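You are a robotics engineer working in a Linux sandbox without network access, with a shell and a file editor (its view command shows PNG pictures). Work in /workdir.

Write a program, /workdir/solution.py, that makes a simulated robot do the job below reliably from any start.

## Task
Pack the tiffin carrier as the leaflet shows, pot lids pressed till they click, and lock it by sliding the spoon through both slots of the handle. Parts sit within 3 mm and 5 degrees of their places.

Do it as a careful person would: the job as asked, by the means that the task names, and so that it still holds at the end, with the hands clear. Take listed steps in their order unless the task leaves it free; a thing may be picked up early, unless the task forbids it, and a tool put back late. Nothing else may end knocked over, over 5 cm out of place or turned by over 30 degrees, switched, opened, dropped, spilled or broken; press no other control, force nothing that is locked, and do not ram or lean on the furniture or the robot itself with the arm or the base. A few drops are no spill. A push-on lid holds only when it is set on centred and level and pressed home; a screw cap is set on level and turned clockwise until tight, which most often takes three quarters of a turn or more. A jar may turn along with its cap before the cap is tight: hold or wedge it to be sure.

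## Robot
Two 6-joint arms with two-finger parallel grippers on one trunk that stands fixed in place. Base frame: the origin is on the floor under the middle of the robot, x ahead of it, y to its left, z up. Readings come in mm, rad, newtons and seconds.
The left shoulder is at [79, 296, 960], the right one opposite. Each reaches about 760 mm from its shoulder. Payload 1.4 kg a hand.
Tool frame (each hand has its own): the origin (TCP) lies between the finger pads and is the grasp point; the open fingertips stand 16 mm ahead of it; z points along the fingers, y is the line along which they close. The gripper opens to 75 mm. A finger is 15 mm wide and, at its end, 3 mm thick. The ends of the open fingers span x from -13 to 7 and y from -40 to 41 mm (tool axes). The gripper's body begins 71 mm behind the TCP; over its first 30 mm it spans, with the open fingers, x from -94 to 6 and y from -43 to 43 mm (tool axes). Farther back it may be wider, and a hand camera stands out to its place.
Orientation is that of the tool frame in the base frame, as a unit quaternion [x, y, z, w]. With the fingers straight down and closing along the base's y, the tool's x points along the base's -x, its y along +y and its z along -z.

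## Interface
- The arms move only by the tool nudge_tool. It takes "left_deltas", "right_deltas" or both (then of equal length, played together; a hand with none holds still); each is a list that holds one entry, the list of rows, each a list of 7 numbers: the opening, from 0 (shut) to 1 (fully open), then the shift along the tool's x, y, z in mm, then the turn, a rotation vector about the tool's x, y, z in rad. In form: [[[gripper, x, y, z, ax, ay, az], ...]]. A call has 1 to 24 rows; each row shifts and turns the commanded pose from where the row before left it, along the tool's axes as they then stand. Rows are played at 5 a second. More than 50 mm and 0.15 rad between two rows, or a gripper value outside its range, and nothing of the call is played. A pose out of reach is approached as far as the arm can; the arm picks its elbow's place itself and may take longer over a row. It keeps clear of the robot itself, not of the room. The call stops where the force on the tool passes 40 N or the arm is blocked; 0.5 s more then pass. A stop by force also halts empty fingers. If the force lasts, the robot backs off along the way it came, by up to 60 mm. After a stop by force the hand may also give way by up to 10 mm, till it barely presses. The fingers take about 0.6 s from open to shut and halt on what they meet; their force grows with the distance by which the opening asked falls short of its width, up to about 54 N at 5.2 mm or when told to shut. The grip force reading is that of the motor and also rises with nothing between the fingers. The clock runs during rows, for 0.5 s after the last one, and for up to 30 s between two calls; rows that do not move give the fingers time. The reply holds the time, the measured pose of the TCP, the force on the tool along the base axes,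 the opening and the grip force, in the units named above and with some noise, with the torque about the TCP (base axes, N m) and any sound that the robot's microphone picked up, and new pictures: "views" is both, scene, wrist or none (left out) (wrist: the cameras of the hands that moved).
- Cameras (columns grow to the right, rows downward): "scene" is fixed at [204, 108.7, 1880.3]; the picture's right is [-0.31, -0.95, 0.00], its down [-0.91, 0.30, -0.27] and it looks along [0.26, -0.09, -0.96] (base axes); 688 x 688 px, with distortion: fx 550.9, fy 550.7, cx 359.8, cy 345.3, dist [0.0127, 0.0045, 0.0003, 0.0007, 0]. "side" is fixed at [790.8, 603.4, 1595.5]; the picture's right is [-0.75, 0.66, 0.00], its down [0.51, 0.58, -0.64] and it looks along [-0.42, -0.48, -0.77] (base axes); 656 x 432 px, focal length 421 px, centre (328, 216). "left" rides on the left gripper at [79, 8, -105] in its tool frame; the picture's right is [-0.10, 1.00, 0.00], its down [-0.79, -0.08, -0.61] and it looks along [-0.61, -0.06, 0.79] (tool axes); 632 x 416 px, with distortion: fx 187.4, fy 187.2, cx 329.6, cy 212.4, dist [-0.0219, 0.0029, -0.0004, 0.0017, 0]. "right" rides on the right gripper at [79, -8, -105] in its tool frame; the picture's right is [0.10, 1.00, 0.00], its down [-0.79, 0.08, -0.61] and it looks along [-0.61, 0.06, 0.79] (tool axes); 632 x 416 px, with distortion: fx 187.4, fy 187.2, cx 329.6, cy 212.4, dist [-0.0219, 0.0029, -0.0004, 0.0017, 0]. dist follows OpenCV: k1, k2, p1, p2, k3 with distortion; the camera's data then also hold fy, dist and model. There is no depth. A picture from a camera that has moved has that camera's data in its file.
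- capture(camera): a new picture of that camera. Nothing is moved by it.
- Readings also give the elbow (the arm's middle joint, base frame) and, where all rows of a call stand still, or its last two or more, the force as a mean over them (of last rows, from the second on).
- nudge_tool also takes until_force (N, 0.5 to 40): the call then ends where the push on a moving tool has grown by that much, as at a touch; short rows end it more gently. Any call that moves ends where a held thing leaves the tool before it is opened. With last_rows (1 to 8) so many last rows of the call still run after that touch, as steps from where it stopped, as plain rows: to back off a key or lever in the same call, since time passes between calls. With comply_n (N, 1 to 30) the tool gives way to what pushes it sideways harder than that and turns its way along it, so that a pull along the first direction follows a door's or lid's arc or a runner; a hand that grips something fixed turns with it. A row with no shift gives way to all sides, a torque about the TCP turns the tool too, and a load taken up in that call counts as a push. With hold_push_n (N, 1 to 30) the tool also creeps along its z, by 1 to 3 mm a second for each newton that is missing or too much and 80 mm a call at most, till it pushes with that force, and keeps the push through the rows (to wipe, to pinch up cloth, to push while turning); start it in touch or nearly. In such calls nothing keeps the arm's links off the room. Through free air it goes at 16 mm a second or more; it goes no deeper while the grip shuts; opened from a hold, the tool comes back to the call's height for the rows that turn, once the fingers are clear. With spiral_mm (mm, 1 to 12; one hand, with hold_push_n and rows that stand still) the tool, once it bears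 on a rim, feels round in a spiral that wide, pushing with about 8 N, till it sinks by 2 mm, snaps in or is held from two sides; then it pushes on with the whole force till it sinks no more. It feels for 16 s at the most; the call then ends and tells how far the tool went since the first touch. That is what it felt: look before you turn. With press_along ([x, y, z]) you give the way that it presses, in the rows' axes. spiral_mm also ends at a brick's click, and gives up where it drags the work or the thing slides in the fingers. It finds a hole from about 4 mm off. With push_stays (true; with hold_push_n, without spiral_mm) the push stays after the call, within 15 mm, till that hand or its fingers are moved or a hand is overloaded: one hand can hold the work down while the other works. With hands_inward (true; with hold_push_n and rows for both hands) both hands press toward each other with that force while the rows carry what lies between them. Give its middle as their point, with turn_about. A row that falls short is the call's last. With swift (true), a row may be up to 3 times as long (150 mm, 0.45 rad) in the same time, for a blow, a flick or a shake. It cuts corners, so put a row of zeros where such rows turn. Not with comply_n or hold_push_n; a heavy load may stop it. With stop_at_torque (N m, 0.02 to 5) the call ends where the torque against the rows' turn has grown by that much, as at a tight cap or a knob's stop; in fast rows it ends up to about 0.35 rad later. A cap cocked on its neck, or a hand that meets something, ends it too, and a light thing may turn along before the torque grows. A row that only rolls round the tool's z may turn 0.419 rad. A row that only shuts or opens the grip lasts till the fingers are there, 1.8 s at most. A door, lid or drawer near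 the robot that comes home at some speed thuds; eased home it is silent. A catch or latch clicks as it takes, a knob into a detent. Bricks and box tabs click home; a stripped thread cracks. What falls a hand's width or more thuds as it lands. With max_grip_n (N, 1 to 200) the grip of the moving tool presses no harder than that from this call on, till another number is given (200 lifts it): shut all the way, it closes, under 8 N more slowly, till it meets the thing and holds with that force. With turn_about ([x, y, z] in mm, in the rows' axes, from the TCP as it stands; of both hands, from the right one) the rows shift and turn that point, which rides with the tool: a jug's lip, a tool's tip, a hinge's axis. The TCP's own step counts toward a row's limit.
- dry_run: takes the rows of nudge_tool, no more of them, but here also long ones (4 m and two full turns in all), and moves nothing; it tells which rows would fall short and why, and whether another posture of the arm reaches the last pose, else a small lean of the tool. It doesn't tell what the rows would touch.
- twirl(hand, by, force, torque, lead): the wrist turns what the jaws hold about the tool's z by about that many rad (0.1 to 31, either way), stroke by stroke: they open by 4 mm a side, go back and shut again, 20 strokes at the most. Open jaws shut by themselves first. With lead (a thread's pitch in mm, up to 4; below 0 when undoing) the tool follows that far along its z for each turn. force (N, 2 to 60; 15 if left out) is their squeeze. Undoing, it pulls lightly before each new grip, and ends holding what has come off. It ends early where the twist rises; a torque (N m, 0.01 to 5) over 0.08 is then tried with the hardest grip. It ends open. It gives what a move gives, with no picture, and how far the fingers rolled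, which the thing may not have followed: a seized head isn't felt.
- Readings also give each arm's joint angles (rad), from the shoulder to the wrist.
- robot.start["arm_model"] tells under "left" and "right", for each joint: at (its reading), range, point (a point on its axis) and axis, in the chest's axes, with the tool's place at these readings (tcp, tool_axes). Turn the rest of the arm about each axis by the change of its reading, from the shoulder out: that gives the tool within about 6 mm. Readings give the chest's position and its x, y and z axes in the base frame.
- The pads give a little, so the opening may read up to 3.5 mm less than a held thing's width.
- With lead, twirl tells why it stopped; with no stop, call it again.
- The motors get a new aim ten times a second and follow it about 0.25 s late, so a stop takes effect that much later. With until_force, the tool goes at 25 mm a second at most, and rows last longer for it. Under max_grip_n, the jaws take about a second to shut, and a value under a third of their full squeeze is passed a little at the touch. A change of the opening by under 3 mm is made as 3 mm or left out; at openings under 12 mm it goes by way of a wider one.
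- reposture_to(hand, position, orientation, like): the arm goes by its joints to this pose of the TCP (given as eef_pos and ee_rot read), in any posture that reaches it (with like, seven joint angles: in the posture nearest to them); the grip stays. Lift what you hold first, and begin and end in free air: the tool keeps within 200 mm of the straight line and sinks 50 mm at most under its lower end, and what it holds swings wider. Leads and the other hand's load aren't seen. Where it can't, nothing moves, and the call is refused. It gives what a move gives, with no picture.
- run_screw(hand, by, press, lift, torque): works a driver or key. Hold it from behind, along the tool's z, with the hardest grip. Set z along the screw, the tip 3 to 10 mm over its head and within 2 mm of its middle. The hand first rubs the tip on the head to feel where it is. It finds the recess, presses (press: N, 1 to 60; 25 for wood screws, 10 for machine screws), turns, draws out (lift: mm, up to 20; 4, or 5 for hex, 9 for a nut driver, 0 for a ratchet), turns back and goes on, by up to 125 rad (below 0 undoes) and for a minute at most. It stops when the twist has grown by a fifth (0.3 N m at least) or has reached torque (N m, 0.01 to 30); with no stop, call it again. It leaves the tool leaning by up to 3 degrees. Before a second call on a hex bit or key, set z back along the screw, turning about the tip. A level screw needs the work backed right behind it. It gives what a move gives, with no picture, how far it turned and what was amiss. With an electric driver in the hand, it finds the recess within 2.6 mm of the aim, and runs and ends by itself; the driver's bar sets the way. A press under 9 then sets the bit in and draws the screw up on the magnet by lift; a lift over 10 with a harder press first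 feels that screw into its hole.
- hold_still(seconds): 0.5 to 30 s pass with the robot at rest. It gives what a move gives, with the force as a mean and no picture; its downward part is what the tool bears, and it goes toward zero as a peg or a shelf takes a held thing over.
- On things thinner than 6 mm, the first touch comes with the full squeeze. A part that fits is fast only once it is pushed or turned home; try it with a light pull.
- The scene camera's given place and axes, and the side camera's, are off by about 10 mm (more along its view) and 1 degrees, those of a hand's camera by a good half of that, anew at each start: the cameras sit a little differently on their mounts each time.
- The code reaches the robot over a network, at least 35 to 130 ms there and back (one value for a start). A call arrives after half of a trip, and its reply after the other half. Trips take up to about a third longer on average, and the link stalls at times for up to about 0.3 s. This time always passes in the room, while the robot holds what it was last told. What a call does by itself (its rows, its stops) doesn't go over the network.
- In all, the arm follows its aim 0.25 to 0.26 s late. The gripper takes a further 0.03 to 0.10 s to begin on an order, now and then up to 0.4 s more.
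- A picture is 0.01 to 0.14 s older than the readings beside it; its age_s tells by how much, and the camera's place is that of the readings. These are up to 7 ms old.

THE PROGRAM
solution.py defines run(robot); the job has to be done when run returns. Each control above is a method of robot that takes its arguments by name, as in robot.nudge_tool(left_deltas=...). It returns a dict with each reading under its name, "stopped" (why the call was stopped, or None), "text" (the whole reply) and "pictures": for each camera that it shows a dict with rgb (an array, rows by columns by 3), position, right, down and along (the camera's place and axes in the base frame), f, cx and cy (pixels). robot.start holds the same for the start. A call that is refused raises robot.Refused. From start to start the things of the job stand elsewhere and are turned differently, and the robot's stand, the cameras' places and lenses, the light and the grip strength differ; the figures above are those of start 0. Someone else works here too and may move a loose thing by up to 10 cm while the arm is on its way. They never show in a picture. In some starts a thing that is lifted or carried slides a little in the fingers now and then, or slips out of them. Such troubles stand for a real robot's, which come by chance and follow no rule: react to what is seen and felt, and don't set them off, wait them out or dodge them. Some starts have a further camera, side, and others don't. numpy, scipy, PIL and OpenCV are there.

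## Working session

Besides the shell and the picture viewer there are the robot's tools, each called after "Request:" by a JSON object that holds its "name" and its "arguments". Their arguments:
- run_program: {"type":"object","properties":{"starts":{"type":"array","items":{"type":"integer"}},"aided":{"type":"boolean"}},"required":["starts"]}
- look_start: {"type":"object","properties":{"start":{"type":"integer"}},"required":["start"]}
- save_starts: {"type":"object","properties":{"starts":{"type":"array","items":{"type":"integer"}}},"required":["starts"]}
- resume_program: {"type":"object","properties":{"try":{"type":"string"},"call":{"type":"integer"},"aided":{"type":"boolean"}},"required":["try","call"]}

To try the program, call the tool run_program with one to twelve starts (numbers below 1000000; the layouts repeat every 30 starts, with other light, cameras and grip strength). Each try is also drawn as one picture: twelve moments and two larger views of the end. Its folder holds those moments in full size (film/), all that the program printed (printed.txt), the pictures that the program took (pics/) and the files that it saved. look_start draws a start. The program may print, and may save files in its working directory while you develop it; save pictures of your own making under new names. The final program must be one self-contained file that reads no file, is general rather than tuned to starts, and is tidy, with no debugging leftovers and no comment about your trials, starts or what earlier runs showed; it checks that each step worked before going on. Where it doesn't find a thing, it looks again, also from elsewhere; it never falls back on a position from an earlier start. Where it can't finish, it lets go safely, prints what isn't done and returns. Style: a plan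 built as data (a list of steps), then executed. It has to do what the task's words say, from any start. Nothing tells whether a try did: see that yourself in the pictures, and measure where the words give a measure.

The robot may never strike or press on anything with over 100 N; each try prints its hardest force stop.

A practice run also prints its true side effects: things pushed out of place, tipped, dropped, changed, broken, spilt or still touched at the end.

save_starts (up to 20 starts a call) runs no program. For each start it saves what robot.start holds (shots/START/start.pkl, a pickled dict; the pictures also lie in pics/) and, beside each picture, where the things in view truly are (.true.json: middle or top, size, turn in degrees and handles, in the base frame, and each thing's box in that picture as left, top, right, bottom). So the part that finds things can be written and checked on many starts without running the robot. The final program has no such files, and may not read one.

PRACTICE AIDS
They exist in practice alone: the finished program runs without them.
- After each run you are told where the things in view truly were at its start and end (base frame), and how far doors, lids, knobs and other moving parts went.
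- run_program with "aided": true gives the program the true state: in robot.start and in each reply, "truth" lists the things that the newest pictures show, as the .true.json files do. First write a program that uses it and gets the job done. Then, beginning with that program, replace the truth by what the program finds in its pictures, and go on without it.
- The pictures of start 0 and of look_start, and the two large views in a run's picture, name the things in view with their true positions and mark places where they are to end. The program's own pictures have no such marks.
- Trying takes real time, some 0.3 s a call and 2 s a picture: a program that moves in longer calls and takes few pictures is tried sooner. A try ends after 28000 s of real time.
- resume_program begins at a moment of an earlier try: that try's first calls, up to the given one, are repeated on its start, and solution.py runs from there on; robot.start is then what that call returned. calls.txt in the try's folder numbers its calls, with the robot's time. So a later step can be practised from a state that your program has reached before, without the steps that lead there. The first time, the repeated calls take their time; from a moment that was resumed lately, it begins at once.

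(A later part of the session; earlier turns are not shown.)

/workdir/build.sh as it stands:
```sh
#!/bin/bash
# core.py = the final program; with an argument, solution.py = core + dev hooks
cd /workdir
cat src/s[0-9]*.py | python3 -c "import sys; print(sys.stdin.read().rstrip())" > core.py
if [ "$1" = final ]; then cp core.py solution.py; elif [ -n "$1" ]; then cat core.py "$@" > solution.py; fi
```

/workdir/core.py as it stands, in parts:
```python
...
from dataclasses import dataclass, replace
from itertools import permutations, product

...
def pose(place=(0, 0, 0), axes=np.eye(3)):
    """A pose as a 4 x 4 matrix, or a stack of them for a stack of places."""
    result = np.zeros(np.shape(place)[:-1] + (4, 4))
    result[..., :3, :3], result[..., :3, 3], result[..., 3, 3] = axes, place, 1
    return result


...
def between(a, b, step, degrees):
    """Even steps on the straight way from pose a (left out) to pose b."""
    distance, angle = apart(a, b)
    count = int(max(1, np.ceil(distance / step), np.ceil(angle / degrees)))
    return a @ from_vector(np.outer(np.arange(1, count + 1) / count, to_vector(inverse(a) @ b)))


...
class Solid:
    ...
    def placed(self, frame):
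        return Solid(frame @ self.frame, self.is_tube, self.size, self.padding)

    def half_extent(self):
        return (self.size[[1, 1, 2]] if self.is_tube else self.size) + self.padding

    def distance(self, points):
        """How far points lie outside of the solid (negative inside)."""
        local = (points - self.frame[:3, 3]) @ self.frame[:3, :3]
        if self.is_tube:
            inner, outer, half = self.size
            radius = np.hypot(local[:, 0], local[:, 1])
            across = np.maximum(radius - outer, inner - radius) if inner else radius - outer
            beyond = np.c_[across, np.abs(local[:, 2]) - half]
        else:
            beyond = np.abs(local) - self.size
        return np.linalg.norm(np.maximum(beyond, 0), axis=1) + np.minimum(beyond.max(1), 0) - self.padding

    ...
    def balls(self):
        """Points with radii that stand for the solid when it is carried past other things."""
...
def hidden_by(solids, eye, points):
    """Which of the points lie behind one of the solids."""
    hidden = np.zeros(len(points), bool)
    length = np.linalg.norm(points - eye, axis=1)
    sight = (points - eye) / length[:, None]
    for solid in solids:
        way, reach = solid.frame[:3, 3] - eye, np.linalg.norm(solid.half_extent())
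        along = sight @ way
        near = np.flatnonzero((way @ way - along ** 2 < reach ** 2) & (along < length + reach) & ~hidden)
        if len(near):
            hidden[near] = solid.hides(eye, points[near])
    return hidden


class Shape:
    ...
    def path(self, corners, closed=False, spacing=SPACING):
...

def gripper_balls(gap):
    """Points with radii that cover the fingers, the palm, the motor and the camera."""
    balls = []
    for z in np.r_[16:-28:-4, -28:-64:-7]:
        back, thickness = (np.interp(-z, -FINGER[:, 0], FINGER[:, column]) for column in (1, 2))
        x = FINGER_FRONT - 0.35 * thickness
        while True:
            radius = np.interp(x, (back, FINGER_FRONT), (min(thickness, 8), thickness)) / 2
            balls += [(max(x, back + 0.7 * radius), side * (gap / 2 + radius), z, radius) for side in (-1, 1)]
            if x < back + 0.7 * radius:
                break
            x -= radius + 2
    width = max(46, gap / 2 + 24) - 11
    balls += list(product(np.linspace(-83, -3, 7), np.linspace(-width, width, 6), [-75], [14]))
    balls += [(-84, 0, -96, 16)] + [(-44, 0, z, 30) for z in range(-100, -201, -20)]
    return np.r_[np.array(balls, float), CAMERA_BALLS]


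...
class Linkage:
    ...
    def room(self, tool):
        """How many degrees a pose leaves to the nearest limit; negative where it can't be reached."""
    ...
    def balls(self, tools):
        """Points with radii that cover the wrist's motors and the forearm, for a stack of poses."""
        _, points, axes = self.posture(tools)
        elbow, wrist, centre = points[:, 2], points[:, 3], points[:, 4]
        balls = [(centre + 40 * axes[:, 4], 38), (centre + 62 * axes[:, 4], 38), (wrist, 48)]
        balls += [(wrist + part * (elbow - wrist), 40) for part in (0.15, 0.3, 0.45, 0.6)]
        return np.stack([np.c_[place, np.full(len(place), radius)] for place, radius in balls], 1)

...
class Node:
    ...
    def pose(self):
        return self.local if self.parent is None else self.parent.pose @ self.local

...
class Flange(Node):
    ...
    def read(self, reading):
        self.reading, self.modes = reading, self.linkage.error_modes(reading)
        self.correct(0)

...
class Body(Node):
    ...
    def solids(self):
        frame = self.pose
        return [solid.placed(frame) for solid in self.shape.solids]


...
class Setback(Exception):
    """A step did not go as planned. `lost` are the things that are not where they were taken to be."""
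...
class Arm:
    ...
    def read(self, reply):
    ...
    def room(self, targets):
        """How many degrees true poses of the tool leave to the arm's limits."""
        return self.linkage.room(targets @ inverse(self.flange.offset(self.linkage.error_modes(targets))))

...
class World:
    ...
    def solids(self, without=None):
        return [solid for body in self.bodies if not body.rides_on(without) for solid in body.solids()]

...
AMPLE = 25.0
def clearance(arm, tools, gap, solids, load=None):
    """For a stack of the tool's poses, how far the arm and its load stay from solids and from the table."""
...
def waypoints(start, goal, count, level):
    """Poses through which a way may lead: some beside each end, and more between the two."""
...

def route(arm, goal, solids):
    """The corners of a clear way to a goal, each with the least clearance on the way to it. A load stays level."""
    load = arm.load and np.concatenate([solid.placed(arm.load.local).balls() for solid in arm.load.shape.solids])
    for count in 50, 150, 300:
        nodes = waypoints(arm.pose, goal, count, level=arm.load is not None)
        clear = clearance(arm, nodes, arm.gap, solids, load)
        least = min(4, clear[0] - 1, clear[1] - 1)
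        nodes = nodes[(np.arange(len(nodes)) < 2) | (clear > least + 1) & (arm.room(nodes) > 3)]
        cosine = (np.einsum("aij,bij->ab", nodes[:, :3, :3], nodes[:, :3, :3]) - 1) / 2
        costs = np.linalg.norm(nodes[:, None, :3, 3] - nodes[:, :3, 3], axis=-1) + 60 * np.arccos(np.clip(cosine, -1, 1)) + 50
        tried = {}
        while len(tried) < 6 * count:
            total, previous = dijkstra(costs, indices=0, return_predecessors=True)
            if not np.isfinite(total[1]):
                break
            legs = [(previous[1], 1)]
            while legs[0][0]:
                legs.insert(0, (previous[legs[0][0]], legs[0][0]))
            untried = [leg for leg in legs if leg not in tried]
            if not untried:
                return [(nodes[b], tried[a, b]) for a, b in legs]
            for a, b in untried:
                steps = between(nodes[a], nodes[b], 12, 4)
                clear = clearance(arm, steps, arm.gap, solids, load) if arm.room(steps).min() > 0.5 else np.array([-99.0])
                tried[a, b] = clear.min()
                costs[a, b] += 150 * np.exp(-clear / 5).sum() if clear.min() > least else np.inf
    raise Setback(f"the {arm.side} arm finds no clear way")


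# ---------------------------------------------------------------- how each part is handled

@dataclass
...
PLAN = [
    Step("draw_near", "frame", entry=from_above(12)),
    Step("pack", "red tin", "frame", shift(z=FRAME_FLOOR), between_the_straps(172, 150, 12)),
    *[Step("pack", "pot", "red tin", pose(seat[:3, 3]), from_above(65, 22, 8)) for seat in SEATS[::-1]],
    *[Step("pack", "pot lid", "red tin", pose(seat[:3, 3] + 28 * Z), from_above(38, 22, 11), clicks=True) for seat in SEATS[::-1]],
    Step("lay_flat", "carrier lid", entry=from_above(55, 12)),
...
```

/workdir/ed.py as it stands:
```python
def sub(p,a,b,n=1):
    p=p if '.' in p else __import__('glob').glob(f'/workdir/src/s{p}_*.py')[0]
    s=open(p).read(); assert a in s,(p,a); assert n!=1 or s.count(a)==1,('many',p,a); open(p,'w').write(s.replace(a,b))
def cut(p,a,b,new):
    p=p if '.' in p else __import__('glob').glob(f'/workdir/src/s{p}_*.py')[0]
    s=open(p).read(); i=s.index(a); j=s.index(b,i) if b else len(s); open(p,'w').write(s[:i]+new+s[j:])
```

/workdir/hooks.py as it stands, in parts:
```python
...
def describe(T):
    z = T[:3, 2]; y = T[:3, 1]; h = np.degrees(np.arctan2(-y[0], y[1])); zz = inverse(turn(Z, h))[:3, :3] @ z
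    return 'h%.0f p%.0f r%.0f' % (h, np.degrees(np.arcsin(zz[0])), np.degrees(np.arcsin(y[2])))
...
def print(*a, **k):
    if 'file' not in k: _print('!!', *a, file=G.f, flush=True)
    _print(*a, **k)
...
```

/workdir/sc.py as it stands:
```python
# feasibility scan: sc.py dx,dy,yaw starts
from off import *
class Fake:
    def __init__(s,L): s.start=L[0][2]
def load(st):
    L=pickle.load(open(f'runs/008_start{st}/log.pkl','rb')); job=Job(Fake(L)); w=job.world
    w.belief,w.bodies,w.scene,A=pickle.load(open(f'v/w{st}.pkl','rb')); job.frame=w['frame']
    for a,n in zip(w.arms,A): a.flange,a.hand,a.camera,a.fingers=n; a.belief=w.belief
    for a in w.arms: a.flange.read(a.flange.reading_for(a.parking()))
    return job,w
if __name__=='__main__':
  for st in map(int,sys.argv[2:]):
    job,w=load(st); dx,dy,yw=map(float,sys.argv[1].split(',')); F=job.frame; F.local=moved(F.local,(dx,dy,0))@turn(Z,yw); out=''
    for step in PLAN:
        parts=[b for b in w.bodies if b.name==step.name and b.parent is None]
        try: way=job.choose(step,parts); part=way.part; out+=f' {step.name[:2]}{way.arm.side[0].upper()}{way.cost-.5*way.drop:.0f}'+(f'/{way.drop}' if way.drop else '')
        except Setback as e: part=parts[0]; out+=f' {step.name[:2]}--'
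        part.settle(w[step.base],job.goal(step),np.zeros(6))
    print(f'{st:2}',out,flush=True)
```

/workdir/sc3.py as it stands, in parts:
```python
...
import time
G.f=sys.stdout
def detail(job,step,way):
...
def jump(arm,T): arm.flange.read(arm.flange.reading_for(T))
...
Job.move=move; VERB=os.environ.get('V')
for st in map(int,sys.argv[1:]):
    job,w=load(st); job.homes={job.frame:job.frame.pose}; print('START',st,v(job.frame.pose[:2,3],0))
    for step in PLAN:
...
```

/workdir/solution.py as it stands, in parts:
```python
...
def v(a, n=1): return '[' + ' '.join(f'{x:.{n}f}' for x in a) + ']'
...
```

```bash
cd /workdir; cat v/f1.txt v/f2.txt; ps aux | grep sc3 | head
```

```text
!! START 13 [582 -93]
START 13 [582 -93]
 REHEARSE [582.1 -92.5 759.1 -0.1 -0.0 -0.1] 168.6 cpu 3
 REHEARSE [546.1 -92.5 759.1 -0.1 -0.0 -12.1] 15.9 cpu 8
 REHEARSE [549.3 -115.5 759.1 -0.1 -0.0 -12.1] 89.6 cpu 12
 REHEARSE [549.3 -69.6 759.1 -0.1 -0.0 -12.1] 0.0 cpu 16
!!    frame r c1 d0 h-0 p60 r-0 r60 c11 > h-12 p60 r-0 r43 c25.0 [25] [20]
   frame r c1 d0 h-0 p60 r-0 r60 c11 > h-12 p60 r-0 r43 c25.0 [25] [20]
!!    pot r c9 d0 h10 p10 r-0 r58 c6 > h68 p10 r-0 r12 c2.9 [25] NOWAY
   pot r c9 d0 h10 p10 r-0 r58 c6 > h68 p10 r-0 r12 c2.9 [25] NOWAY
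!!    pot r c6 d0 h-20 p35 r0 r67 c6 > h68 p35 r-0 r34 c1.8 NOWAY NOWAY
   pot r c6 d0 h-20 p35 r0 r67 c6 > h68 p35 r-0 r34 c1.8 NOWAY NOWAY
!!    pot r c7 d0 h10 p25 r-0 r68 c6 > h-2 p25 r-0 r12 c4.4 NOWAY NOWAY
   pot r c7 d0 h10 p25 r-0 r68 c6 > h-2 p25 r-0 r12 c4.4 NOWAY NOWAY
!!    pot lid r c6 d0 h0 p10 r0 r51 c6 > h68 p10 r-0 r11 c3.5 NOWAY NOWAY
   pot lid r c6 d0 h0 p10 r0 r51 c6 > h68 p10 r-0 r11 c3.5 NOWAY NOWAY
!!    pot lid r c7 d0 h-40 p35 r-0 r59 c6 > h68 p35 r-0 r34 c1.3 NOWAY NOWAY
   pot lid r c7 d0 h-40 p35 r-0 r59 c6 > h68 p35 r-0 r34 c1.3 NOWAY NOWAY
!!    pot lid r c3 d0 h-0 p30 r0 r73 c6 > h8 p30 r-0 r24 c4.3 NOWAY NOWAY
   pot lid r c3 d0 h-0 p30 r0 r73 c6 > h8 p30 r-0 r24 c4.3 NOWAY NOWAY
!!    carrier l c6 d0 h-32 p37 r21 r47 c2 > h10 p45 r0 r60 c22.4 park [10] [21, 23]
   carrier l c6 d0 h-32 p37 r21 r47 c2 > h10 p45 r0 r60 c22.4 park [10] [21, 23]
!!    green t l c1 d0 h-50 p50 r0 r42 c8 > h-62 p50 r-0 r40 c23.7 [18] NOWAY
   green t l c1 d0 h-50 p50 r0 r42 c8 > h-62 p50 r-0 r40 c23.7 [18] NOWAY
!!    divider r c4 d0 h46 p40 r-0 r33 c8 > h33 p40 r-0 r42 c2.4 [25] NOWAY
   divider r c4 d0 h46 p40 r-0 r33 c8 > h33 p40 r-0 r42 c2.4 [25] NOWAY
!!    orange  r c16 d24 h-10 p50 r-10 r63 c6 > h58 p50 r-10 r56 c3.2 NOWAY NOWAY
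!! START 8 [534 48]
START 8 [534 48]
 REHEARSE [534.5 47.5 759.1 0.1 0.2 0.1] 17.0 cpu 4
 REHEARSE [498.5 47.5 759.1 0.1 0.2 -11.9] 0.0 cpu 9
!!    frame l c1 d0 h0 p60 r0 r50 c11 > h-12 p60 r0 r62 c25.0 [25] [25]
   frame l c1 d0 h0 p60 r0 r50 c11 > h-12 p60 r0 r62 c25.0 [25] [25]
!!    pot l c6 d0 h-50 p35 r0 r53 c6 > h-92 p35 r-0 r33 c1.8 [14, 16] NOWAY
   pot l c6 d0 h-50 p35 r0 r53 c6 > h-92 p35 r-0 r33 c1.8 [14, 16] NOWAY
!!    pot r c6 d0 h-20 p35 r0 r52 c6 > h68 p35 r0 r34 c1.8 [25] NOWAY
   pot r c6 d0 h-20 p35 r0 r52 c6 > h68 p35 r0 r34 c1.8 [25] NOWAY
!!    pot r c6 d4 h-40 p30 r0 r53 c6 > h8 p30 r0 r19 c4.4 NOWAY NOWAY
   pot r c6 d4 h-40 p30 r0 r53 c6 > h8 p30 r0 r19 c4.4 NOWAY NOWAY
!!    pot lid l c7 d0 h-50 p35 r0 r32 c6 > h-92 p35 r-0 r33 c1.3 park [25, 23] NOWAY
   pot lid l c7 d0 h-50 p35 r0 r32 c6 > h-92 p35 r-0 r33 c1.3 park [25, 23] NOWAY
!!    pot lid r c7 d0 h-0 p35 r-0 r66 c6 > h68 p35 r0 r33 c1.3 [25] NOWAY
   pot lid r c7 d0 h-0 p35 r-0 r66 c6 > h68 p35 r0 r33 c1.3 [25] NOWAY
!!    pot lid r c4 d0 h-10 p30 r-0 r68 c6 > h8 p30 r0 r18 c4.3 NOWAY NOWAY
   pot lid r c4 d0 h-10 p30 r-0 r68 c6 > h8 p30 r0 r18 c4.3 NOWAY NOWAY
!!    green t l c1 d0 h-60 p40 r0 r40 c9 > h-72 p40 r-0 r52 c18.1 park [25] NOWAY
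   green t l c1 d0 h-60 p40 r0 r40 c9 > h-72 p40 r-0 r52 c18.1 park [25] NOWAY
!!    divider r c4 d0 h46 p40 r0 r55 c8 > h33 p40 r0 r38 c2.4 [25] NOWAY
   divider r c4 d0 h46 p40 r0 r55 c8 > h33 p40 r0 r38 c2.4 [25] NOWAY
!!    orange  r c16 d24 h-10 p50 r-10 r56 c6 > h58 p50 r-10 r59 c3.3 NOWAY NOWAY
   orange  r c16 d24 h-10 p50 r-10 r56 c6 > h58 p50 r-10 r59 c3.3 NOWAY NOWAY
!!    orange  r c17 d24 h60 p10 r-10 r59 c6 > h88 p10 r-10 r14 c3.8 NOWAY NOWAY
   orange  r c17 d24 h60 p10 r-10 r59 c6 > h88 p10 r-10 r14 c3.8 NOWAY NOWAY
!!    white l r c16 d24 h-30 p50 r0 r54 c6 > h-12 p50 r0 r29 c4.1 NOWAY NOWAY
agent     4437  0.0  0.0   4320  2652 ?        S    11:07   0:00 grep sc3
```

```bash
cd /workdir; pkill -f sc3.py; sed -i 's/^G.f=sys.stdout/G.f=sys.stdout; print=core._print/' sc3.py; sed -i 's/^for st in map/if __name__=="__main__":\n  for st in map/; s/^    job,w=load(st); job.homes/    job,w=load(st); job.homes/' sc3.py; cat > /tmp/d1.py <<'EOF'
import sys; sys.path.insert(0,'/workdir')
import sc3
from sc3 import *
def trav(w,arm,T):
    load = arm.load and np.concatenate([solid.placed(arm.load.local).balls() for solid in arm.load.shape.solids])
    S=w.solids(arm.load)
    n=waypoints(arm.pose,T,50,arm.load is not None); c=clearance(arm,n,arm.gap,S,load); r=arm.room(n)
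    print(arm.side,arm.load and arm.load.name,'ends',c[:2],r[:2],'good',((c>3)&(r>3)).sum(),len(n), T[:3,3], describe(T))
    if arm.load and arm.load.name=='pot':
        print(c[16:30],r[16:30]); 
        for t in n[:2],: print(between(n[0],n[1],12,4).shape, arm.room(between(n[0],n[1],12,4)))
        sys.exit()
    jump(arm,T); return ''
sc3.trav=trav
job,w=load(8); job.homes={job.frame:job.frame.pose}
for step in PLAN: getattr(job,step.action)(step,0)
EOF
OMP_NUM_THREADS=1 timeout 100 python3 /tmp/d1.py
```

```text
 REHEARSE [534.5 47.5 759.1 0.1 0.2 0.1] 17.0 cpu 4
 REHEARSE [498.5 47.5 759.1 0.1 0.2 -11.9] 0.0 cpu 9
right None ends [25. 25.] [12.5 12.5] good 124 230 [ 141.7 -504.2 1009. ] h-68 p2 r0
left None ends [25. 25.] [ 6.  50.5] good 123 230 [ 531.4  115.9 1013.8] h0 p60 r0
left frame ends [25. 25.] [50.5 62.4] good 124 230 [509.8 115.3 970.7] h-12 p60 r0
   frame l c1 d0 h0 p60 r0 r50 c11 > h-12 p60 r0 r62 c25.0  
right None ends [25. 25.] [12.5 12.5] good 124 230 [ 141.7 -504.2 1009. ] h-68 p2 r0
left None ends [ 9.5 25. ] [62.5 39.1] good 198 230 [376.5 439.  865.6] h40 p50 r-0
left red tin ends [24.3 25. ] [39.1 27.9] good 152 230 [391.6 120.3 987. ] h28 p50 r0
right None ends [25. 25.] [12.5 12.5] good 124 230 [ 141.7 -504.2 1009. ] h-68 p2 r0
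left None ends [11.4 25. ] [30.2 47.4] good 209 230 [ 368.8 -115.5  856. ] h-50 p35 r0
left pot ends [25.  3.] [47.4 25.1] good 169 230 [476.3  27.  873. ] h-92 p35 r-0
[ 18.5  18.6  -6.5  25.   25.   17.4  25.   25.  -14.2  -8.6  24.6  -6.9  -3.9   4.5] [18.1  4.7 44.  35.9 22.5 49.1 44.4 31.3 31.7 24.4 10.5 30.2 22.   7.8]
(15, 4, 4) [48.7 49.6 50.1 50.2 49.8 49.1 48.  46.4 44.5 42.1 39.4 36.3 32.9 29.2 25.1]
```

```bash
cd /workdir; python3 - <<'EOF'
s=open('/tmp/d1.py').read()
i=s.index("        print(c[16:30]"); j=s.index("        sys.exit()")
s=s[:i]+'''        for k in range(16,30):
            st=between(n[1],n[k],12,4); print(v(n[k][:3,3]-n[1][:3,3],0), clearance(arm,st,arm.gap,S,load))
        st=between(n[1],n[19],12,4)
        for b in w.bodies:
            if b is not arm.load:
                c=clearance(arm,st,arm.gap,b.solids(),load)
                if c.min()<20: print(b.name,c,clearance(arm,st,arm.gap,b.solids()), v(b.pose[:3,3]))
'''+s[j:]
open('/tmp/d1.py','w').write(s)
EOF
OMP_NUM_THREADS=1 timeout 100 python3 /tmp/d1.py | tail -20
```

```text
left red tin ends [24.3 25. ] [39.1 27.9] good 152 230 [391.6 120.3 987. ] h28 p50 r0
right None ends [25. 25.] [12.5 12.5] good 124 230 [ 141.7 -504.2 1009. ] h-68 p2 r0
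left None ends [11.4 25. ] [30.2 47.4] good 209 230 [ 368.8 -115.5  856. ] h-50 p35 r0
left pot ends [25.  3.] [47.4 25.1] good 169 230 [476.3  27.  873. ] h-92 p35 r-0
[0 0 40] [ 6.  10.1 17.5 18.5]
[0 0 100] [ 6.  11.7 18.2 18.5 18.6 18.6 18.6 18.6 18.6]
[-50 0 0] [-0.4 -2.2  1.1 -3.7 -6.5]
[-50 0 40] [ 3.6  2.8  6.5 14.2 21.5 25. ]
[-50 0 100] [ 4.3  8.3 14.4 17.4 20.9 23.5 25.  25.  25.  25. ]
[-110 0 0] [-0.6 -2.5  3.1 -6.8 -4.9 -4.2 -6.5 -4.4  6.4 17.4]
[-110 0 40] [ 1.9  0.8  7.3  9.1 13.  17.4 21.1 25.  25.  25. ]
[-110 0 100] [ 3.6  3.9  9.1 16.1 23.7 25.  25.  25.  25.  25.  25.  25.  25. ]
[2 50 0] [ 11.5  12.3   2.4  -7.4 -14.2]
[2 50 40] [12.  15.5  7.3 -0.9 -9.1 -8.6]
[2 50 100] [10.5 17.7 17.2 12.9 12.7 15.9 17.8 19.9 22.4 24.6]
[4 110 0] [ 12.5  10.3  -0.5 -11.4 -12.1 -11.5 -11.6 -11.7  -9.2  -6.9]
[4 110 40] [ 13.3  10.3  -0.6 -11.4 -12.1 -11.1  -9.4  -6.3  -7.2  -3.9]
[4 110 100] [12.7 15.3  6.9 -1.4 -7.7 -8.8 -9.5 -8.7 -6.8 -4.3 -3.1 -2.5  4.5]
red tin [18.9 25.  25.  25.  25.  25. ] [25. 25. 25. 25. 25. 25.] [498.5 47.5 762.8]
frame [ 3.6  2.8  6.5 14.2 21.5 25. ] [ 3.6  2.8  6.5 14.2 21.5 25. ] [498.5 47.5 759.1]
```

```bash
cd /workdir && cat > /tmp/e3.py <<'EOF'
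from ed import *
cut('8','def route(',None,'''def route(arm, goal, solids):
    """The corners of a clear way to a goal, each with the least clearance on the way to it. A load stays level."""
    load = arm.load and np.concatenate([solid.placed(arm.load.local).balls() for solid in arm.load.shape.solids])
    for count in 50, 200:
        nodes = waypoints(arm.pose, goal, count, level=arm.load is not None)
        clear = clearance(arm, nodes, arm.gap, solids, load)
        least = min(4, clear[0] - 1, clear[1] - 1)
        nodes = nodes[(np.arange(len(nodes)) < 2) | (clear > least + 3) & (arm.room(nodes) > 3)]
        cosine = (np.einsum("aij,bij->ab", nodes[:, :3, :3], nodes[:, :3, :3]) - 1) / 2
        costs = np.linalg.norm(nodes[:, None, :3, 3] - nodes[:, :3, 3], axis=-1) + 60 * np.arccos(np.clip(cosine, -1, 1)) + 50
        tried, best, lowest = {}, None, np.inf
        while len(tried) < (100 if best else 3 * count):
            total, previous = dijkstra(costs, indices=0, return_predecessors=True)
            if total[1] >= 0.95 * lowest:
                break
            legs = [(previous[1], 1)]
            while legs[0][0]:
                legs.insert(0, (previous[legs[0][0]], legs[0][0]))
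            for a, b in set(legs) - set(tried):
                steps = between(nodes[a], nodes[b], 12, 4)
                clear = clearance(arm, steps, arm.gap, solids, load) if arm.room(steps).min() > 0.5 else np.array([-99.0])
                tried[a, b] = clear.min()
                costs[a, b] += 150 * np.exp(-clear / 5).sum() if clear.min() > least else np.inf
            if sum(costs[leg] for leg in legs) < lowest:
                best, lowest = [(nodes[b], tried[a, b]) for a, b in legs], sum(costs[leg] for leg in legs)
        if best:
            return best
    raise Setback(f"the {arm.side} arm finds no clear way")


''')
EOF
PYTHONPATH=. python3 /tmp/e3.py; ./build.sh;  export OMP_NUM_THREADS=1; time (timeout 550 python3 sc3.py 13 0 1 3 4 > v/f1.txt 2>&1 & timeout 550 python3 sc3.py 8 16 18 22 25 29 > v/f2.txt 2>&1; wait); cat v/f1.txt v/f2.txt | grep -v '^!!'
```

```text
START 13 [582 -93]
 REHEARSE [582.1 -92.5 759.1 -0.1 -0.0 -0.1] 168.6 cpu 3
 REHEARSE [546.1 -92.5 759.1 -0.1 -0.0 -12.1] 15.9 cpu 7
 REHEARSE [549.3 -115.5 759.1 -0.1 -0.0 -12.1] 89.6 cpu 11
 REHEARSE [549.3 -69.6 759.1 -0.1 -0.0 -12.1] 0.0 cpu 15
   frame r c1 d0 h-0 p60 r-0 r60 c11 > h-12 p60 r-0 r43 c25.0 [25] [20]
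   pot r c6 d0 h-20 p35 r0 r67 c6 > h68 p35 r-0 r34 c1.8 NOWAY [22, 3]
   pot lid r c6 d0 h0 p10 r0 r51 c6 > h68 p10 r-0 r11 c3.5 NOWAY NOWAY
   pot lid r c7 d0 h-40 p35 r-0 r59 c6 > h68 p35 r-0 r34 c1.3 NOWAY [6, 3]
   pot lid r c3 d0 h-0 p30 r0 r73 c6 > h8 p30 r-0 r24 c4.3 [8, 4] NOWAY
   carrier l c6 d0 h-32 p37 r21 r47 c2 > h10 p45 r0 r60 c22.4 [10] [21, 23]
   divider r c4 d0 h46 p40 r-0 r33 c8 > h33 p40 r-0 r42 c2.4 [25] NOWAY
   orange  r c16 d24 h-10 p50 r-10 r63 c6 > h58 p50 r-10 r56 c3.2 NOWAY [12, 11]
   orange  r c18 d24 h10 p40 r-10 r38 c6 > h-12 p40 r-10 r40 c2.2 NOWAY NOWAY
   white l r c15 d24 h-20 p40 r-0 r59 c6 > h-12 p40 r-0 r28 c4.4 NOWAY NOWAY
   white l r c16 d24 h-20 p40 r-0 r26 c6 > h-12 p40 r-0 r49 c3.2 NOWAY [6, 21]
   roll r c13 d8 h-89 p40 r-10 r28 c2 > h78 p40 r-10 r22 c3.0 NOWAY [11, 9]
START 0 [523 108]
 REHEARSE [522.7 108.1 759.1 0.1 0.2 0.9] 258.3 cpu 121
 REHEARSE [486.7 108.1 759.1 0.1 0.2 -11.1] 5.4 cpu 129
 REHEARSE [490.0 85.2 759.1 0.1 0.2 -11.1] 0.8 cpu 137
   frame l c1 d0 h1 p60 r0 r59 c11 > h-11 p60 r0 r69 c25.0 [25] [19]
   pot lid l c7 d0 h-40 p35 r-0 r58 c6 > h-91 p35 r-0 r43 c1.3 NOWAY [2, 3]
   pot lid r c12 d0 h40 p30 r-0 r61 c6 > h19 p30 r0 r6 c2.0 NOWAY NOWAY
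   carrier l c6 d0 h-41 p34 r19 r64 c2 > h10 p45 r0 r59 c22.5 [25] [22, 23]
   divider r c3 d0 h46 p50 r0 r56 c6 > h34 p50 r0 r41 c6.0 [25] NOWAY
   orange  r c16 d24 h0 p50 r-10 r59 c6 > h59 p50 r-10 r44 c3.3 NOWAY NOWAY
   orange  l c20 d24 h-60 p50 r10 r6 c6 > h-81 p50 r10 r37 c3.3 [25] NOWAY
   white l r c17 d24 h30 p50 r-0 r49 c6 > h-11 p50 r0 r13 c4.1 [25] NOWAY
   white l r c18 d24 h-10 p40 r0 r67 c6 > h-11 p40 r0 r14 c3.2 NOWAY [17, 21]
START 1 [569 -35]
 REHEARSE [569.0 -34.8 759.1 0.0 0.2 -1.3] 177.4 cpu 213
 REHEARSE [533.0 -34.8 759.1 0.0 0.2 -13.3] 0.0 cpu 217
   frame r c1 d0 h-1 p60 r0 r56 c11 > h-13 p60 r-0 r41 c25.0 [25] [25]
   pot lid r c8 d0 h-0 p10 r-0 r52 c6 > h67 p10 r0 r8 c3.5 NOWAY NOWAY
   pot lid r c7 d0 h-10 p35 r-0 r76 c6 > h67 p35 r0 r32 c1.3 NOWAY [7, 3]
   pot lid r c4 d0 h-10 p30 r-0 r66 c6 > h7 p30 r0 r20 c4.3 NOWAY NOWAY
   divider r c4 d0 h45 p40 r0 r35 c8 > h32 p40 r0 r39 c2.4 [25] NOWAY
   orange  r c16 d24 h-10 p50 r-10 r62 c6 > h57 p50 r-10 r57 c3.3 NOWAY [8, 12]
   orange  r c18 d24 h10 p40 r-10 r43 c6 > h-13 p40 r-10 r34 c2.1 NOWAY NOWAY
   white l r c16 d24 h0 p40 r-0 r63 c6 > h-13 p40 r-0 r23 c4.4 NOWAY NOWAY
   white l r c16 d16 h-10 p30 r0 r13 c6 > h-13 p30 r-0 r30 c1.7 NOWAY NOWAY
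   roll r c13 d8 h-91 p40 r-10 r31 c2 > h77 p40 r-10 r21 c2.9 NOWAY [10, 9]
START 3 [606 59]
 REHEARSE [606.4 59.0 759.2 0.2 -0.1 1.1] 413.7 cpu 319
 REHEARSE [570.4 59.0 759.2 0.2 -0.0 -10.9] 130.8 cpu 322
 REHEARSE [573.6 36.1 759.2 0.2 -0.0 -10.9] 36.4 cpu 325
 REHEARSE [573.6 82.0 759.2 0.2 -0.0 -10.9] 64.6 cpu 326
 REHEARSE [592.7 21.4 759.2 0.2 -0.0 -10.9] 64.1 cpu 327
 REHEARSE [592.7 96.6 759.2 0.2 -0.0 -10.9] 47.7 cpu 328
   frame l c1 d0 h1 p60 r0 r56 c11 > h-11 p60 r0 r66 c25.0 [25] [20]
   pot r c27 d4 h20 p35 r0 r65 c6 > h29 p35 r0 r11 c-1.4 [9, 11] [8, 0]
   pot lid r c16 d0 h20 p35 r0 r72 c6 > h9 p35 r0 r7 c0.1 [9, 5] NOWAY
   carrier l c6 d0 h-51 p35 r19 r57 c2 > h20 p45 r0 r67 c22.6 [25] [20, 23]
   divider r c3 d0 h46 p50 r0 r43 c6 > h34 p50 r0 r36 c5.7 [25] NOWAY
   orange  r c16 d24 h-0 p50 r-10 r64 c6 > h59 p50 r-10 r38 c3.3 NOWAY NOWAY
   orange  r c20 d24 h0 p50 r-10 r55 c6 > h-11 p50 r-10 r25 c1.1 NOWAY NOWAY
   white l r c17 d24 h-30 p50 r-0 r53 c6 > h-11 p50 r0 r14 c4.1 NOWAY NOWAY
   white l r c17 d24 h0 p40 r-0 r37 c6 > h-11 p40 r0 r18 c3.2 NOWAY [25, 9]
   roll r c33 d8 h-89 p40 r-20 r24 c-4 > h79 p40 r-20 r19 c2.9 [6, 9] [20, 14]
START 4 [541 -87]
 REHEARSE [541.0 -86.9 759.1 0.0 0.1 2.0] 88.0 cpu 400
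 REHEARSE [505.0 -86.9 759.1 -0.0 0.1 -10.0] 0.0 cpu 405
   frame r c1 d0 h2 p50 r0 r62 c11 > h-10 p50 r-0 r49 c25.0 [25] [25]
   pot r c3 d0 h0 p5 r0 r57 c6 > h60 p5 r0 r33 c5.6 [25] NOWAY
   pot r c4 d0 h10 p5 r0 r57 c6 > h-80 p5 r-0 r17 c3.6 NOWAY [10, 6]
   pot r c3 d0 h-10 p25 r-0 r65 c6 > h-10 p25 r-0 r40 c6.9 [4, 17] NOWAY
   pot lid r c3 d0 h10 p5 r-0 r52 c6 > h60 p5 r0 r32 c4.3 NOWAY NOWAY
   pot lid r c4 d0 h-10 p5 r0 r52 c6 > h-80 p5 r-0 r17 c4.3 NOWAY [6, 5]
   pot lid r c3 d0 h-0 p30 r-0 r69 c6 > h10 p30 r0 r54 c4.3 NOWAY NOWAY
   divider r c4 d0 h46 p40 r-0 r49 c8 > h35 p40 r0 r70 c2.4 [25] NOWAY
   orange  r c16 d24 h-20 p50 r-10 r59 c6 > h60 p50 r-10 r55 c3.3 NOWAY [6, 13]
   orange  r c16 d24 h90 p0 r-10 r16 c6 > h110 p0 r-10 r31 c4.3 NOWAY NOWAY
   white l r c15 d20 h-20 p20 r-0 r38 c6 > h-10 p20 r-0 r23 c3.1 NOWAY [25, 5]
   roll r c11 d8 h-89 p20 r-10 r37 c3 > h80 p20 r-10 r32 c3.3 NOWAY [15, 12]
   carrier r c6 d0 h20 p50 r0 r40 c2 > h0 p50 r0 r51 c25.0 NOWAY NOWAY
START 8 [534 48]
 REHEARSE [534.5 47.5 759.1 0.1 0.2 0.1] 17.0 cpu 5
 REHEARSE [498.5 47.5 759.1 0.1 0.2 -11.9] 0.0 cpu 10
   frame l c1 d0 h0 p60 r0 r50 c11 > h-12 p60 r0 r62 c25.0 [25] [25]
   pot lid r c4 d0 h-10 p30 r-0 r68 c6 > h8 p30 r0 r18 c4.3 [8, 4] NOWAY
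   divider r c4 d0 h46 p40 r0 r55 c8 > h33 p40 r0 r38 c2.4 [25] NOWAY
   orange  r c16 d24 h-10 p50 r-10 r56 c6 > h58 p50 r-10 r59 c3.3 NOWAY NOWAY
   orange  r c17 d24 h60 p10 r-10 r59 c6 > h88 p10 r-10 r14 c3.8 NOWAY NOWAY
   white l r c16 d24 h-30 p50 r0 r54 c6 > h-12 p50 r0 r29 c4.1 NOWAY NOWAY
   white l r c15 d16 h0 p30 r-0 r71 c6 > h-12 p30 r0 r20 c1.7 NOWAY [10, 21]
START 16 [524 -50]
 REHEARSE [524.3 -50.1 759.1 -0.1 0.3 -0.8] 90.5 cpu 97
 REHEARSE [488.3 -50.1 759.1 -0.1 0.3 -12.8] 0.0 cpu 103
   frame l c1 d0 h-1 p60 r-0 r43 c11 > h-13 p60 r-0 r54 c25.0 [25] [25]
   pot r c4 d0 h0 p5 r-0 r56 c6 > h57 p5 r0 r17 c5.0 [25] NOWAY
   pot r c3 d0 h-40 p25 r-0 r63 c6 > h-13 p25 r-0 r22 c6.9 [5, 24] NOWAY
   pot lid r c4 d0 h0 p10 r-0 r59 c6 > h67 p10 r0 r25 c3.5 NOWAY NOWAY
   pot lid r c7 d0 h10 p35 r-0 r75 c6 > h67 p35 r0 r50 c1.3 NOWAY [7, 3]
   pot lid r c3 d0 h-30 p30 r-0 r65 c6 > h7 p30 r-0 r38 c4.3 [8, 4] NOWAY
   divider r c4 d0 h45 p40 r0 r50 c8 > h32 p40 r0 r56 c2.4 [25] NOWAY
   orange  r c16 d24 h0 p50 r-10 r65 c6 > h57 p50 r-10 r60 c3.3 NOWAY NOWAY
   orange  r c16 d24 h70 p0 r-10 r47 c6 > h107 p0 r-10 r30 c4.3 NOWAY NOWAY
   white l r c15 d20 h-20 p30 r-0 r68 c6 > h-13 p30 r-0 r23 c2.6 NOWAY [10, 8]
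   white l r c15 d16 h-10 p30 r0 r35 c6 > h-13 p30 r-0 r45 c1.7 [5, 9] NOWAY
   roll r c12 d8 h-90 p30 r-10 r40 c2 > h77 p30 r-10 r30 c3.1 NOWAY [14, 11]
START 18 [475 -58]
 REHEARSE [474.9 -57.9 759.0 -0.2 0.0 -0.1] 0.0 cpu 218
   pot lid r c3 d0 h0 p5 r-0 r58 c6 > h70 p5 r-0 r24 c4.3 NOWAY [12, 5]
   carrier l c6 d0 h-53 p32 r17 r71 c2 > h-40 p45 r0 r41 c22.5 [25] [25, 23]
   divider r c1 d0 h45 p50 r0 r44 c10 > h45 p50 r-0 r63 c8.2 [25] NOWAY
   orange  r c16 d24 h-0 p50 r-10 r57 c6 > h70 p50 r-10 r50 c3.2 NOWAY [8, 14]
   white l r c15 d20 h-20 p30 r0 r76 c6 > h-0 p30 r-0 r34 c2.6 [10, 7] NOWAY
   white l r c14 d20 h-20 p20 r0 r37 c6 > h-0 p20 r-0 r43 c3.2 NOWAY [5, 18]
   roll r c11 d8 h-90 p20 r-10 r45 c3 > h90 p20 r-10 r23 c3.4 [8, 4] NOWAY
START 22 [473 32]
 REHEARSE [472.7 31.6 759.0 0.1 0.2 -0.0] 0.0 cpu 295
   pot l c3 d0 h-160 p5 r-0 r19 c6 > h70 p5 r0 r17 c5.6 [16, 25] NOWAY
   divider r c1 d0 h45 p50 r-0 r55 c10 > h45 p50 r0 r51 c8.2 [25] NOWAY
   orange  r c16 d24 h0 p50 r-10 r60 c6 > h70 p50 r-10 r58 c3.3 NOWAY [8, 14]
   white l r c16 d24 h-30 p50 r-0 r51 c6 > h-0 p50 r0 r39 c4.1 NOWAY [8, 9]
   carrier l c6 d0 h-0 p50 r-0 r56 c2 > h-0 p50 r0 r49 c25.0 [25] NOWAY
START 25 [599 -47]
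 REHEARSE [599.2 -47.5 759.1 -0.3 0.0 0.2] 185.0 cpu 359
 REHEARSE [563.2 -47.5 759.1 -0.3 -0.0 -11.8] 16.0 cpu 363
 REHEARSE [566.4 -70.4 759.1 -0.3 -0.0 -11.8] 0.0 cpu 367
   frame r c1 d0 h0 p60 r-0 r55 c11 > h-12 p60 r-0 r42 c25.0 [25] [20]
   pot lid r c9 d0 h10 p10 r-0 r49 c6 > h68 p10 r-0 r7 c3.5 NOWAY NOWAY
   pot lid r c7 d0 h-10 p35 r-0 r75 c6 > h68 p35 r-0 r31 c1.3 NOWAY [6, 3]
   pot lid r c4 d0 h10 p30 r-0 r76 c6 > h8 p30 r-0 r21 c4.3 NOWAY NOWAY
   divider r c4 d0 h47 p50 r-0 r42 c6 > h33 p50 r-0 r58 c4.0 [25] NOWAY
   orange  r c16 d24 h0 p50 r-10 r61 c6 > h58 p50 r-10 r56 c3.2 NOWAY [6, 12]
   orange  r c18 d24 h10 p40 r-10 r38 c6 > h-12 p40 r-10 r37 c2.2 NOWAY NOWAY
   white l r c16 d24 h-20 p40 r-0 r62 c6 > h-12 p40 r-0 r25 c4.4 NOWAY NOWAY
   white l r c16 d24 h-10 p40 r-0 r28 c6 > h-12 p40 r-0 r48 c3.2 NOWAY [25, 6]
START 29 [605 -5]
 REHEARSE [604.6 -4.6 759.1 0.0 0.0 1.0] 222.2 cpu 460
 REHEARSE [568.6 -4.6 759.1 0.0 0.0 -11.0] 3.0 cpu 463
   frame r c1 d0 h1 p60 r0 r55 c11 > h-11 p60 r0 r41 c25.0 [25] [25]
   pot lid r c6 d0 h-10 p30 r-0 r69 c6 > h9 p30 r0 r10 c4.3 [10, 8] NOWAY
   divider r c4 d0 h44 p40 r0 r34 c8 > h34 p40 r0 r29 c2.4 [25] NOWAY
   orange  r c16 d24 h-10 p50 r-10 r63 c6 > h59 p50 r-10 r50 c3.3 NOWAY [10, 13]
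   orange  r c18 d24 h10 p40 r-10 r44 c6 > h-11 p40 r-10 r23 c2.2 NOWAY NOWAY
   white l r c16 d24 h-30 p50 r-0 r61 c6 > h-11 p50 r0 r29 c4.1 NOWAY NOWAY
   white l r c16 d20 h-10 p30 r0 r16 c6 > h-11 p30 r0 r19 c3.0 NOWAY [25, 4]
   roll r c17 d8 h-90 p40 r-10 r30 c2 > h79 p40 r-10 r13 c3.0 NOWAY [8, 7]
real	9m8.945s
user	17m34.320s
sys	0m3.467s
```

```bash
cd /workdir && cat > /tmp/e3.py <<'EOF'
from ed import *
sub('8','for count in 50, 200:','for count in 20, 50, 120:')
sub('8','while len(tried) < (100 if best else 3 * count):','while len(tried) < (150 if best else 20 * count):')
sub('8','''            for a, b in set(legs) - set(tried):
                steps = between(nodes[a], nodes[b], 12, 4)
                clear = clearance(arm, steps, arm.gap, solids, load) if arm.room(steps).min() > 0.5 else np.array([-99.0])
                tried[a, b] = clear.min()
                costs[a, b] += 150 * np.exp(-clear / 5).sum() if clear.min() > least else np.inf
''','''            for a, b in [leg for leg in legs[::-1] if leg not in tried]:
                steps = between(nodes[a], nodes[b], 12, 4)
                clear = clearance(arm, steps, arm.gap, solids, load) if arm.room(steps).min() > 0.5 else np.array([-99.0])
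                tried[a, b] = clear.min()
                costs[a, b] += 150 * np.exp(-clear / 5).sum() if clear.min() > least else np.inf
                if clear.min() <= least:
                    break
''')
sub('8','''            if sum(costs[leg] for leg in legs) < lowest:''','''            if sum(costs[leg] for leg in legs) < lowest:''')
sub('8','''    for solid in solids:
        centre, half = solid.frame[:3, 3], np.abs(solid.frame[:3, :3]) @ solid.half_extent() + AMPLE
        near = np.flatnonzero(np.abs(y - np.float32(centre[1])) - radii < half[1])
        for column, k in (z, 2), (x, 0):
            near = near[np.abs(column[near] - centre[k]) - radii[near] < half[k]]
''','''    lowest = (z - radii).min()
    for solid in solids:
        centre, half = solid.bounds
        if centre[2] + half[2] + AMPLE < lowest:
            continue
        near = np.flatnonzero(np.abs(y - np.float32(centre[1])) - radii < half[1] + AMPLE)
        for column, k in (z, 2), (x, 0):
            near = near[np.abs(column[near] - centre[k]) - radii[near] < half[k] + AMPLE]
''')
sub('1','''    def distance(self, points):''','''    @cached_property
    def bounds(self):
        """The middle and the half sizes of an upright box around the solid."""
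        return self.frame[:3, 3], np.abs(self.frame[:3, :3]) @ self.half_extent()

    def distance(self, points):''')
sub('1','from itertools','from functools import cached_property, lru_cache\nfrom itertools')
sub('2','def gripper_balls','@lru_cache\ndef gripper_balls')
EOF
PYTHONPATH=. python3 /tmp/e3.py; ./build.sh;  export OMP_NUM_THREADS=1; time (timeout 550 python3 sc3.py 13 0 1 3 4 > v/f1.txt 2>&1 & timeout 550 python3 sc3.py 8 16 18 22 25 29 > v/f2.txt 2>&1; wait); cat v/f1.txt v/f2.txt | grep  'START\|NOWAY\|park\|out of'; grep REH v/f1.txt | cut -d' ' -f9- | tr '\n' ' '
```

```text
START 13 [582 -93]
   pot lid r c6 d0 h0 p10 r0 r51 c6 > h68 p10 r-0 r11 c3.5 NOWAY [6, 6]
   divider r c4 d0 h46 p40 r-0 r33 c8 > h33 p40 r-0 r42 c2.4 [25] NOWAY
START 0 [523 108]
   divider r c3 d0 h46 p50 r0 r56 c6 > h34 p50 r0 r41 c6.0 [25] NOWAY
START 1 [569 -35]
   pot lid r c8 d0 h-0 p10 r-0 r52 c6 > h67 p10 r0 r8 c3.5 NOWAY [22, 5]
   divider r c4 d0 h45 p40 r0 r35 c8 > h32 p40 r0 r39 c2.4 [25] NOWAY
START 3 [606 59]
   divider r c3 d0 h46 p50 r0 r43 c6 > h34 p50 r0 r36 c5.7 [25] NOWAY
   white l r c17 d24 h0 p40 r-0 r37 c6 > h-11 p40 r0 r18 c3.2 NOWAY [17, 16]
START 4 [541 -87]
   pot lid r c3 d0 h10 p5 r-0 r52 c6 > h60 p5 r0 r32 c4.3 NOWAY [25, 5, 7, 5]
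   divider r c4 d0 h46 p40 r-0 r49 c8 > h35 p40 r0 r70 c2.4 [25] NOWAY
START 8 [534 48]
   divider r c4 d0 h46 p40 r0 r55 c8 > h33 p40 r0 r38 c2.4 [25] NOWAY
START 16 [524 -50]
   pot lid r c4 d0 h0 p10 r-0 r59 c6 > h67 p10 r0 r25 c3.5 NOWAY [8, 5, 6]
   divider r c4 d0 h45 p40 r0 r50 c8 > h32 p40 r0 r56 c2.4 [25] NOWAY
START 18 [475 -58]
START 22 [473 32]
START 25 [599 -47]
   pot lid r c9 d0 h10 p10 r-0 r49 c6 > h68 p10 r-0 r7 c3.5 NOWAY [16, 6]
   divider r c4 d0 h47 p50 r-0 r42 c6 > h33 p50 r-0 r58 c4.0 [25] NOWAY
   white l r c16 d24 h-10 p40 r-0 r28 c6 > h-12 p40 r-0 r48 c3.2 NOWAY [16, 16]
START 29 [605 -5]
   divider r c4 d0 h44 p40 r0 r34 c8 > h34 p40 r0 r29 c2.4 [25] NOWAY
168.6 cpu 3 15.9 cpu 7 89.6 cpu 10 0.0 cpu 14 258.3 cpu 68 5.4 cpu 74 0.8 cpu 79 177.4 cpu 114 0.0 cpu 117 413.7 cpu 174 130.8 cpu 176 36.4 cpu 179 64.6 cpu 180 64.1 cpu 180 47.7 cpu 181 88.0 cpu 231 0.0 cpu 236 
real	4m48.176s
user	8m54.064s
sys	0m3.388s
```

```bash
cd /workdir; cat > /tmp/d1.py <<'EOF'
import sys; sys.path.insert(0,'/workdir')
import sc3
from sc3 import *
name,nth,st=sys.argv[1],int(sys.argv[2]),int(sys.argv[3]); cnt=[0]
def trav(w,arm,T):
    load = arm.load and np.concatenate([solid.placed(arm.load.local).balls() for solid in arm.load.shape.solids])
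    S=w.solids(arm.load)
    if job.way and job.way.part.name==name and arm is job.way.arm:
      cnt[0]+=1
      if cnt[0]==nth:
        n=waypoints(arm.pose,T,50,arm.load is not None); c=clearance(arm,n,arm.gap,S,load); r=arm.room(n)
        print(arm.side,arm.load and arm.load.name,'ends',c[:2],r[:2],'good',((c>3)&(r>3)).sum(),len(n), T[:3,3], describe(T))
        for k in range(2,30):
            e=n[int(k>=16)]; st=between(e,n[k],12,4); print(v(n[k][:3,3]-e[:3,3],0), v(clearance(arm,st,arm.gap,S,load),0), v(arm.room(st)[-1:],0))
        sys.exit()
    jump(arm,T); return ''
sc3.trav=trav
job,w=load(st); job.homes={job.frame:job.frame.pose}
for step in PLAN: getattr(job,step.action)(step,0)
EOF
OMP_NUM_THREADS=1 timeout 100 python3 /tmp/d1.py divider 2 8 | tail -29; OMP_NUM_THREADS=1 timeout 100 python3 /tmp/d1.py "pot lid" 1 16 | tail -29 | head -15
```

```text
right divider ends [25.  12.3] [55.1 28.4] good 179 230 [517.4  59.1 917.6] h33 p40 r0
[0 0 40] [25 25 25 25] [49]
[0 0 100] [25 25 25 25 25 25 25 25 25] [37]
[-50 0 0] [25 25 25 25 25] [56]
[-50 0 40] [25 25 25 25 25 25] [56]
[-50 0 100] [25 25 25 25 25 25 25 25 25 25] [56]
[-110 0 0] [25 25 25 25 25 25 25 25 25 25] [58]
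[-110 0 40] [25 25 25 25 25 25 25 25 25 25] [58]
[-110 0 100] [25 25 25 25 25 25 25 25 25 25 25 25 25] [58]
[-35 -36 0] [25 25 25 25 25] [53]
[-35 -36 40] [25 25 25 25 25 25] [53]
[-35 -36 100] [25 25 25 25 25 25 25 25 25 25] [53]
[-76 -79 0] [25 25 25 25 25 25 25 25 21 20] [50]
[-76 -79 40] [25 25 25 25 25 25 25 25 25 25] [50]
[-76 -79 100] [25 25 25 25 25 25 25 25 25 25 25 25 25] [50]
[0 0 40] [17 24 25 25] [21]
[0 0 100] [18 25 25 25 25 25 25 25 25] [7]
[-50 0 0] [11 9 10 12 12] [45]
[-50 0 40] [14 16 20 17 16 14] [37]
[-50 0 100] [16 22 25 22 20 18 17 16 15 18] [21]
[-110 0 0] [11 9 12 12 12 12 12 12 12 12] [63]
[-110 0 40] [12 13 17 15 13 15 22 25 25 25] [54]
[-110 0 100] [14 18 19 17 16 14 13 16 21 25 25 25 25] [37]
[-42 -27 0] [6 -0 -4 -1 -1] [51]
[-42 -27 40] [10 11 13 5 1 -1] [42]
[-42 -27 100] [14 19 22 17 13 8 4 2 1 11] [27]
[-92 -60 0] [6 -1 -4 0 -1 6 12 12 12 12] [72]
[-92 -60 40] [7 4 5 0 -1 6 17 25 25 25] [67]
[-92 -60 100] [11 13 12 5 1 -0 -0 8 16 24 25 25 25] [50]
right None ends [17.9 25. ] [18.7 48.5] good 184 230 [ 426.1 -285.4  835. ] h0 p10 r-0
[0 0 40] [19 19 19 19] [13]
[0 0 100] [19 19 19 19 18 19 22 24 25] [2]
[-50 0 0] [16 14 12 10 8] [39]
[-50 0 40] [17 15 13 11 9 7] [33]
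[-50 0 100] [17 16 15 14 13 13 17 19 21 24] [21]
[-110 0 0] [16 14 11 9 6 4 2 -1 -1 -10] [53]
[-110 0 40] [16 14 11 9 6 4 2 -0 5 15] [46]
[-110 0 100] [17 15 13 11 9 8 10 15 18 21 25 25 25] [33]
[-49 11 0] [19 19 18 18 18] [35]
[-49 11 40] [19 19 19 19 19 18] [29]
[-49 11 100] [19 19 19 19 19 20 24 25 25 25] [17]
[-107 25 0] [19 18 18 18 18 18 10 1 1 -8] [50]
[-107 25 40] [19 19 18 18 18 18 18 19 22 22] [42]
[-107 25 100] [19 19 19 19 19 19 21 25 25 25 25 25 25] [30]
```

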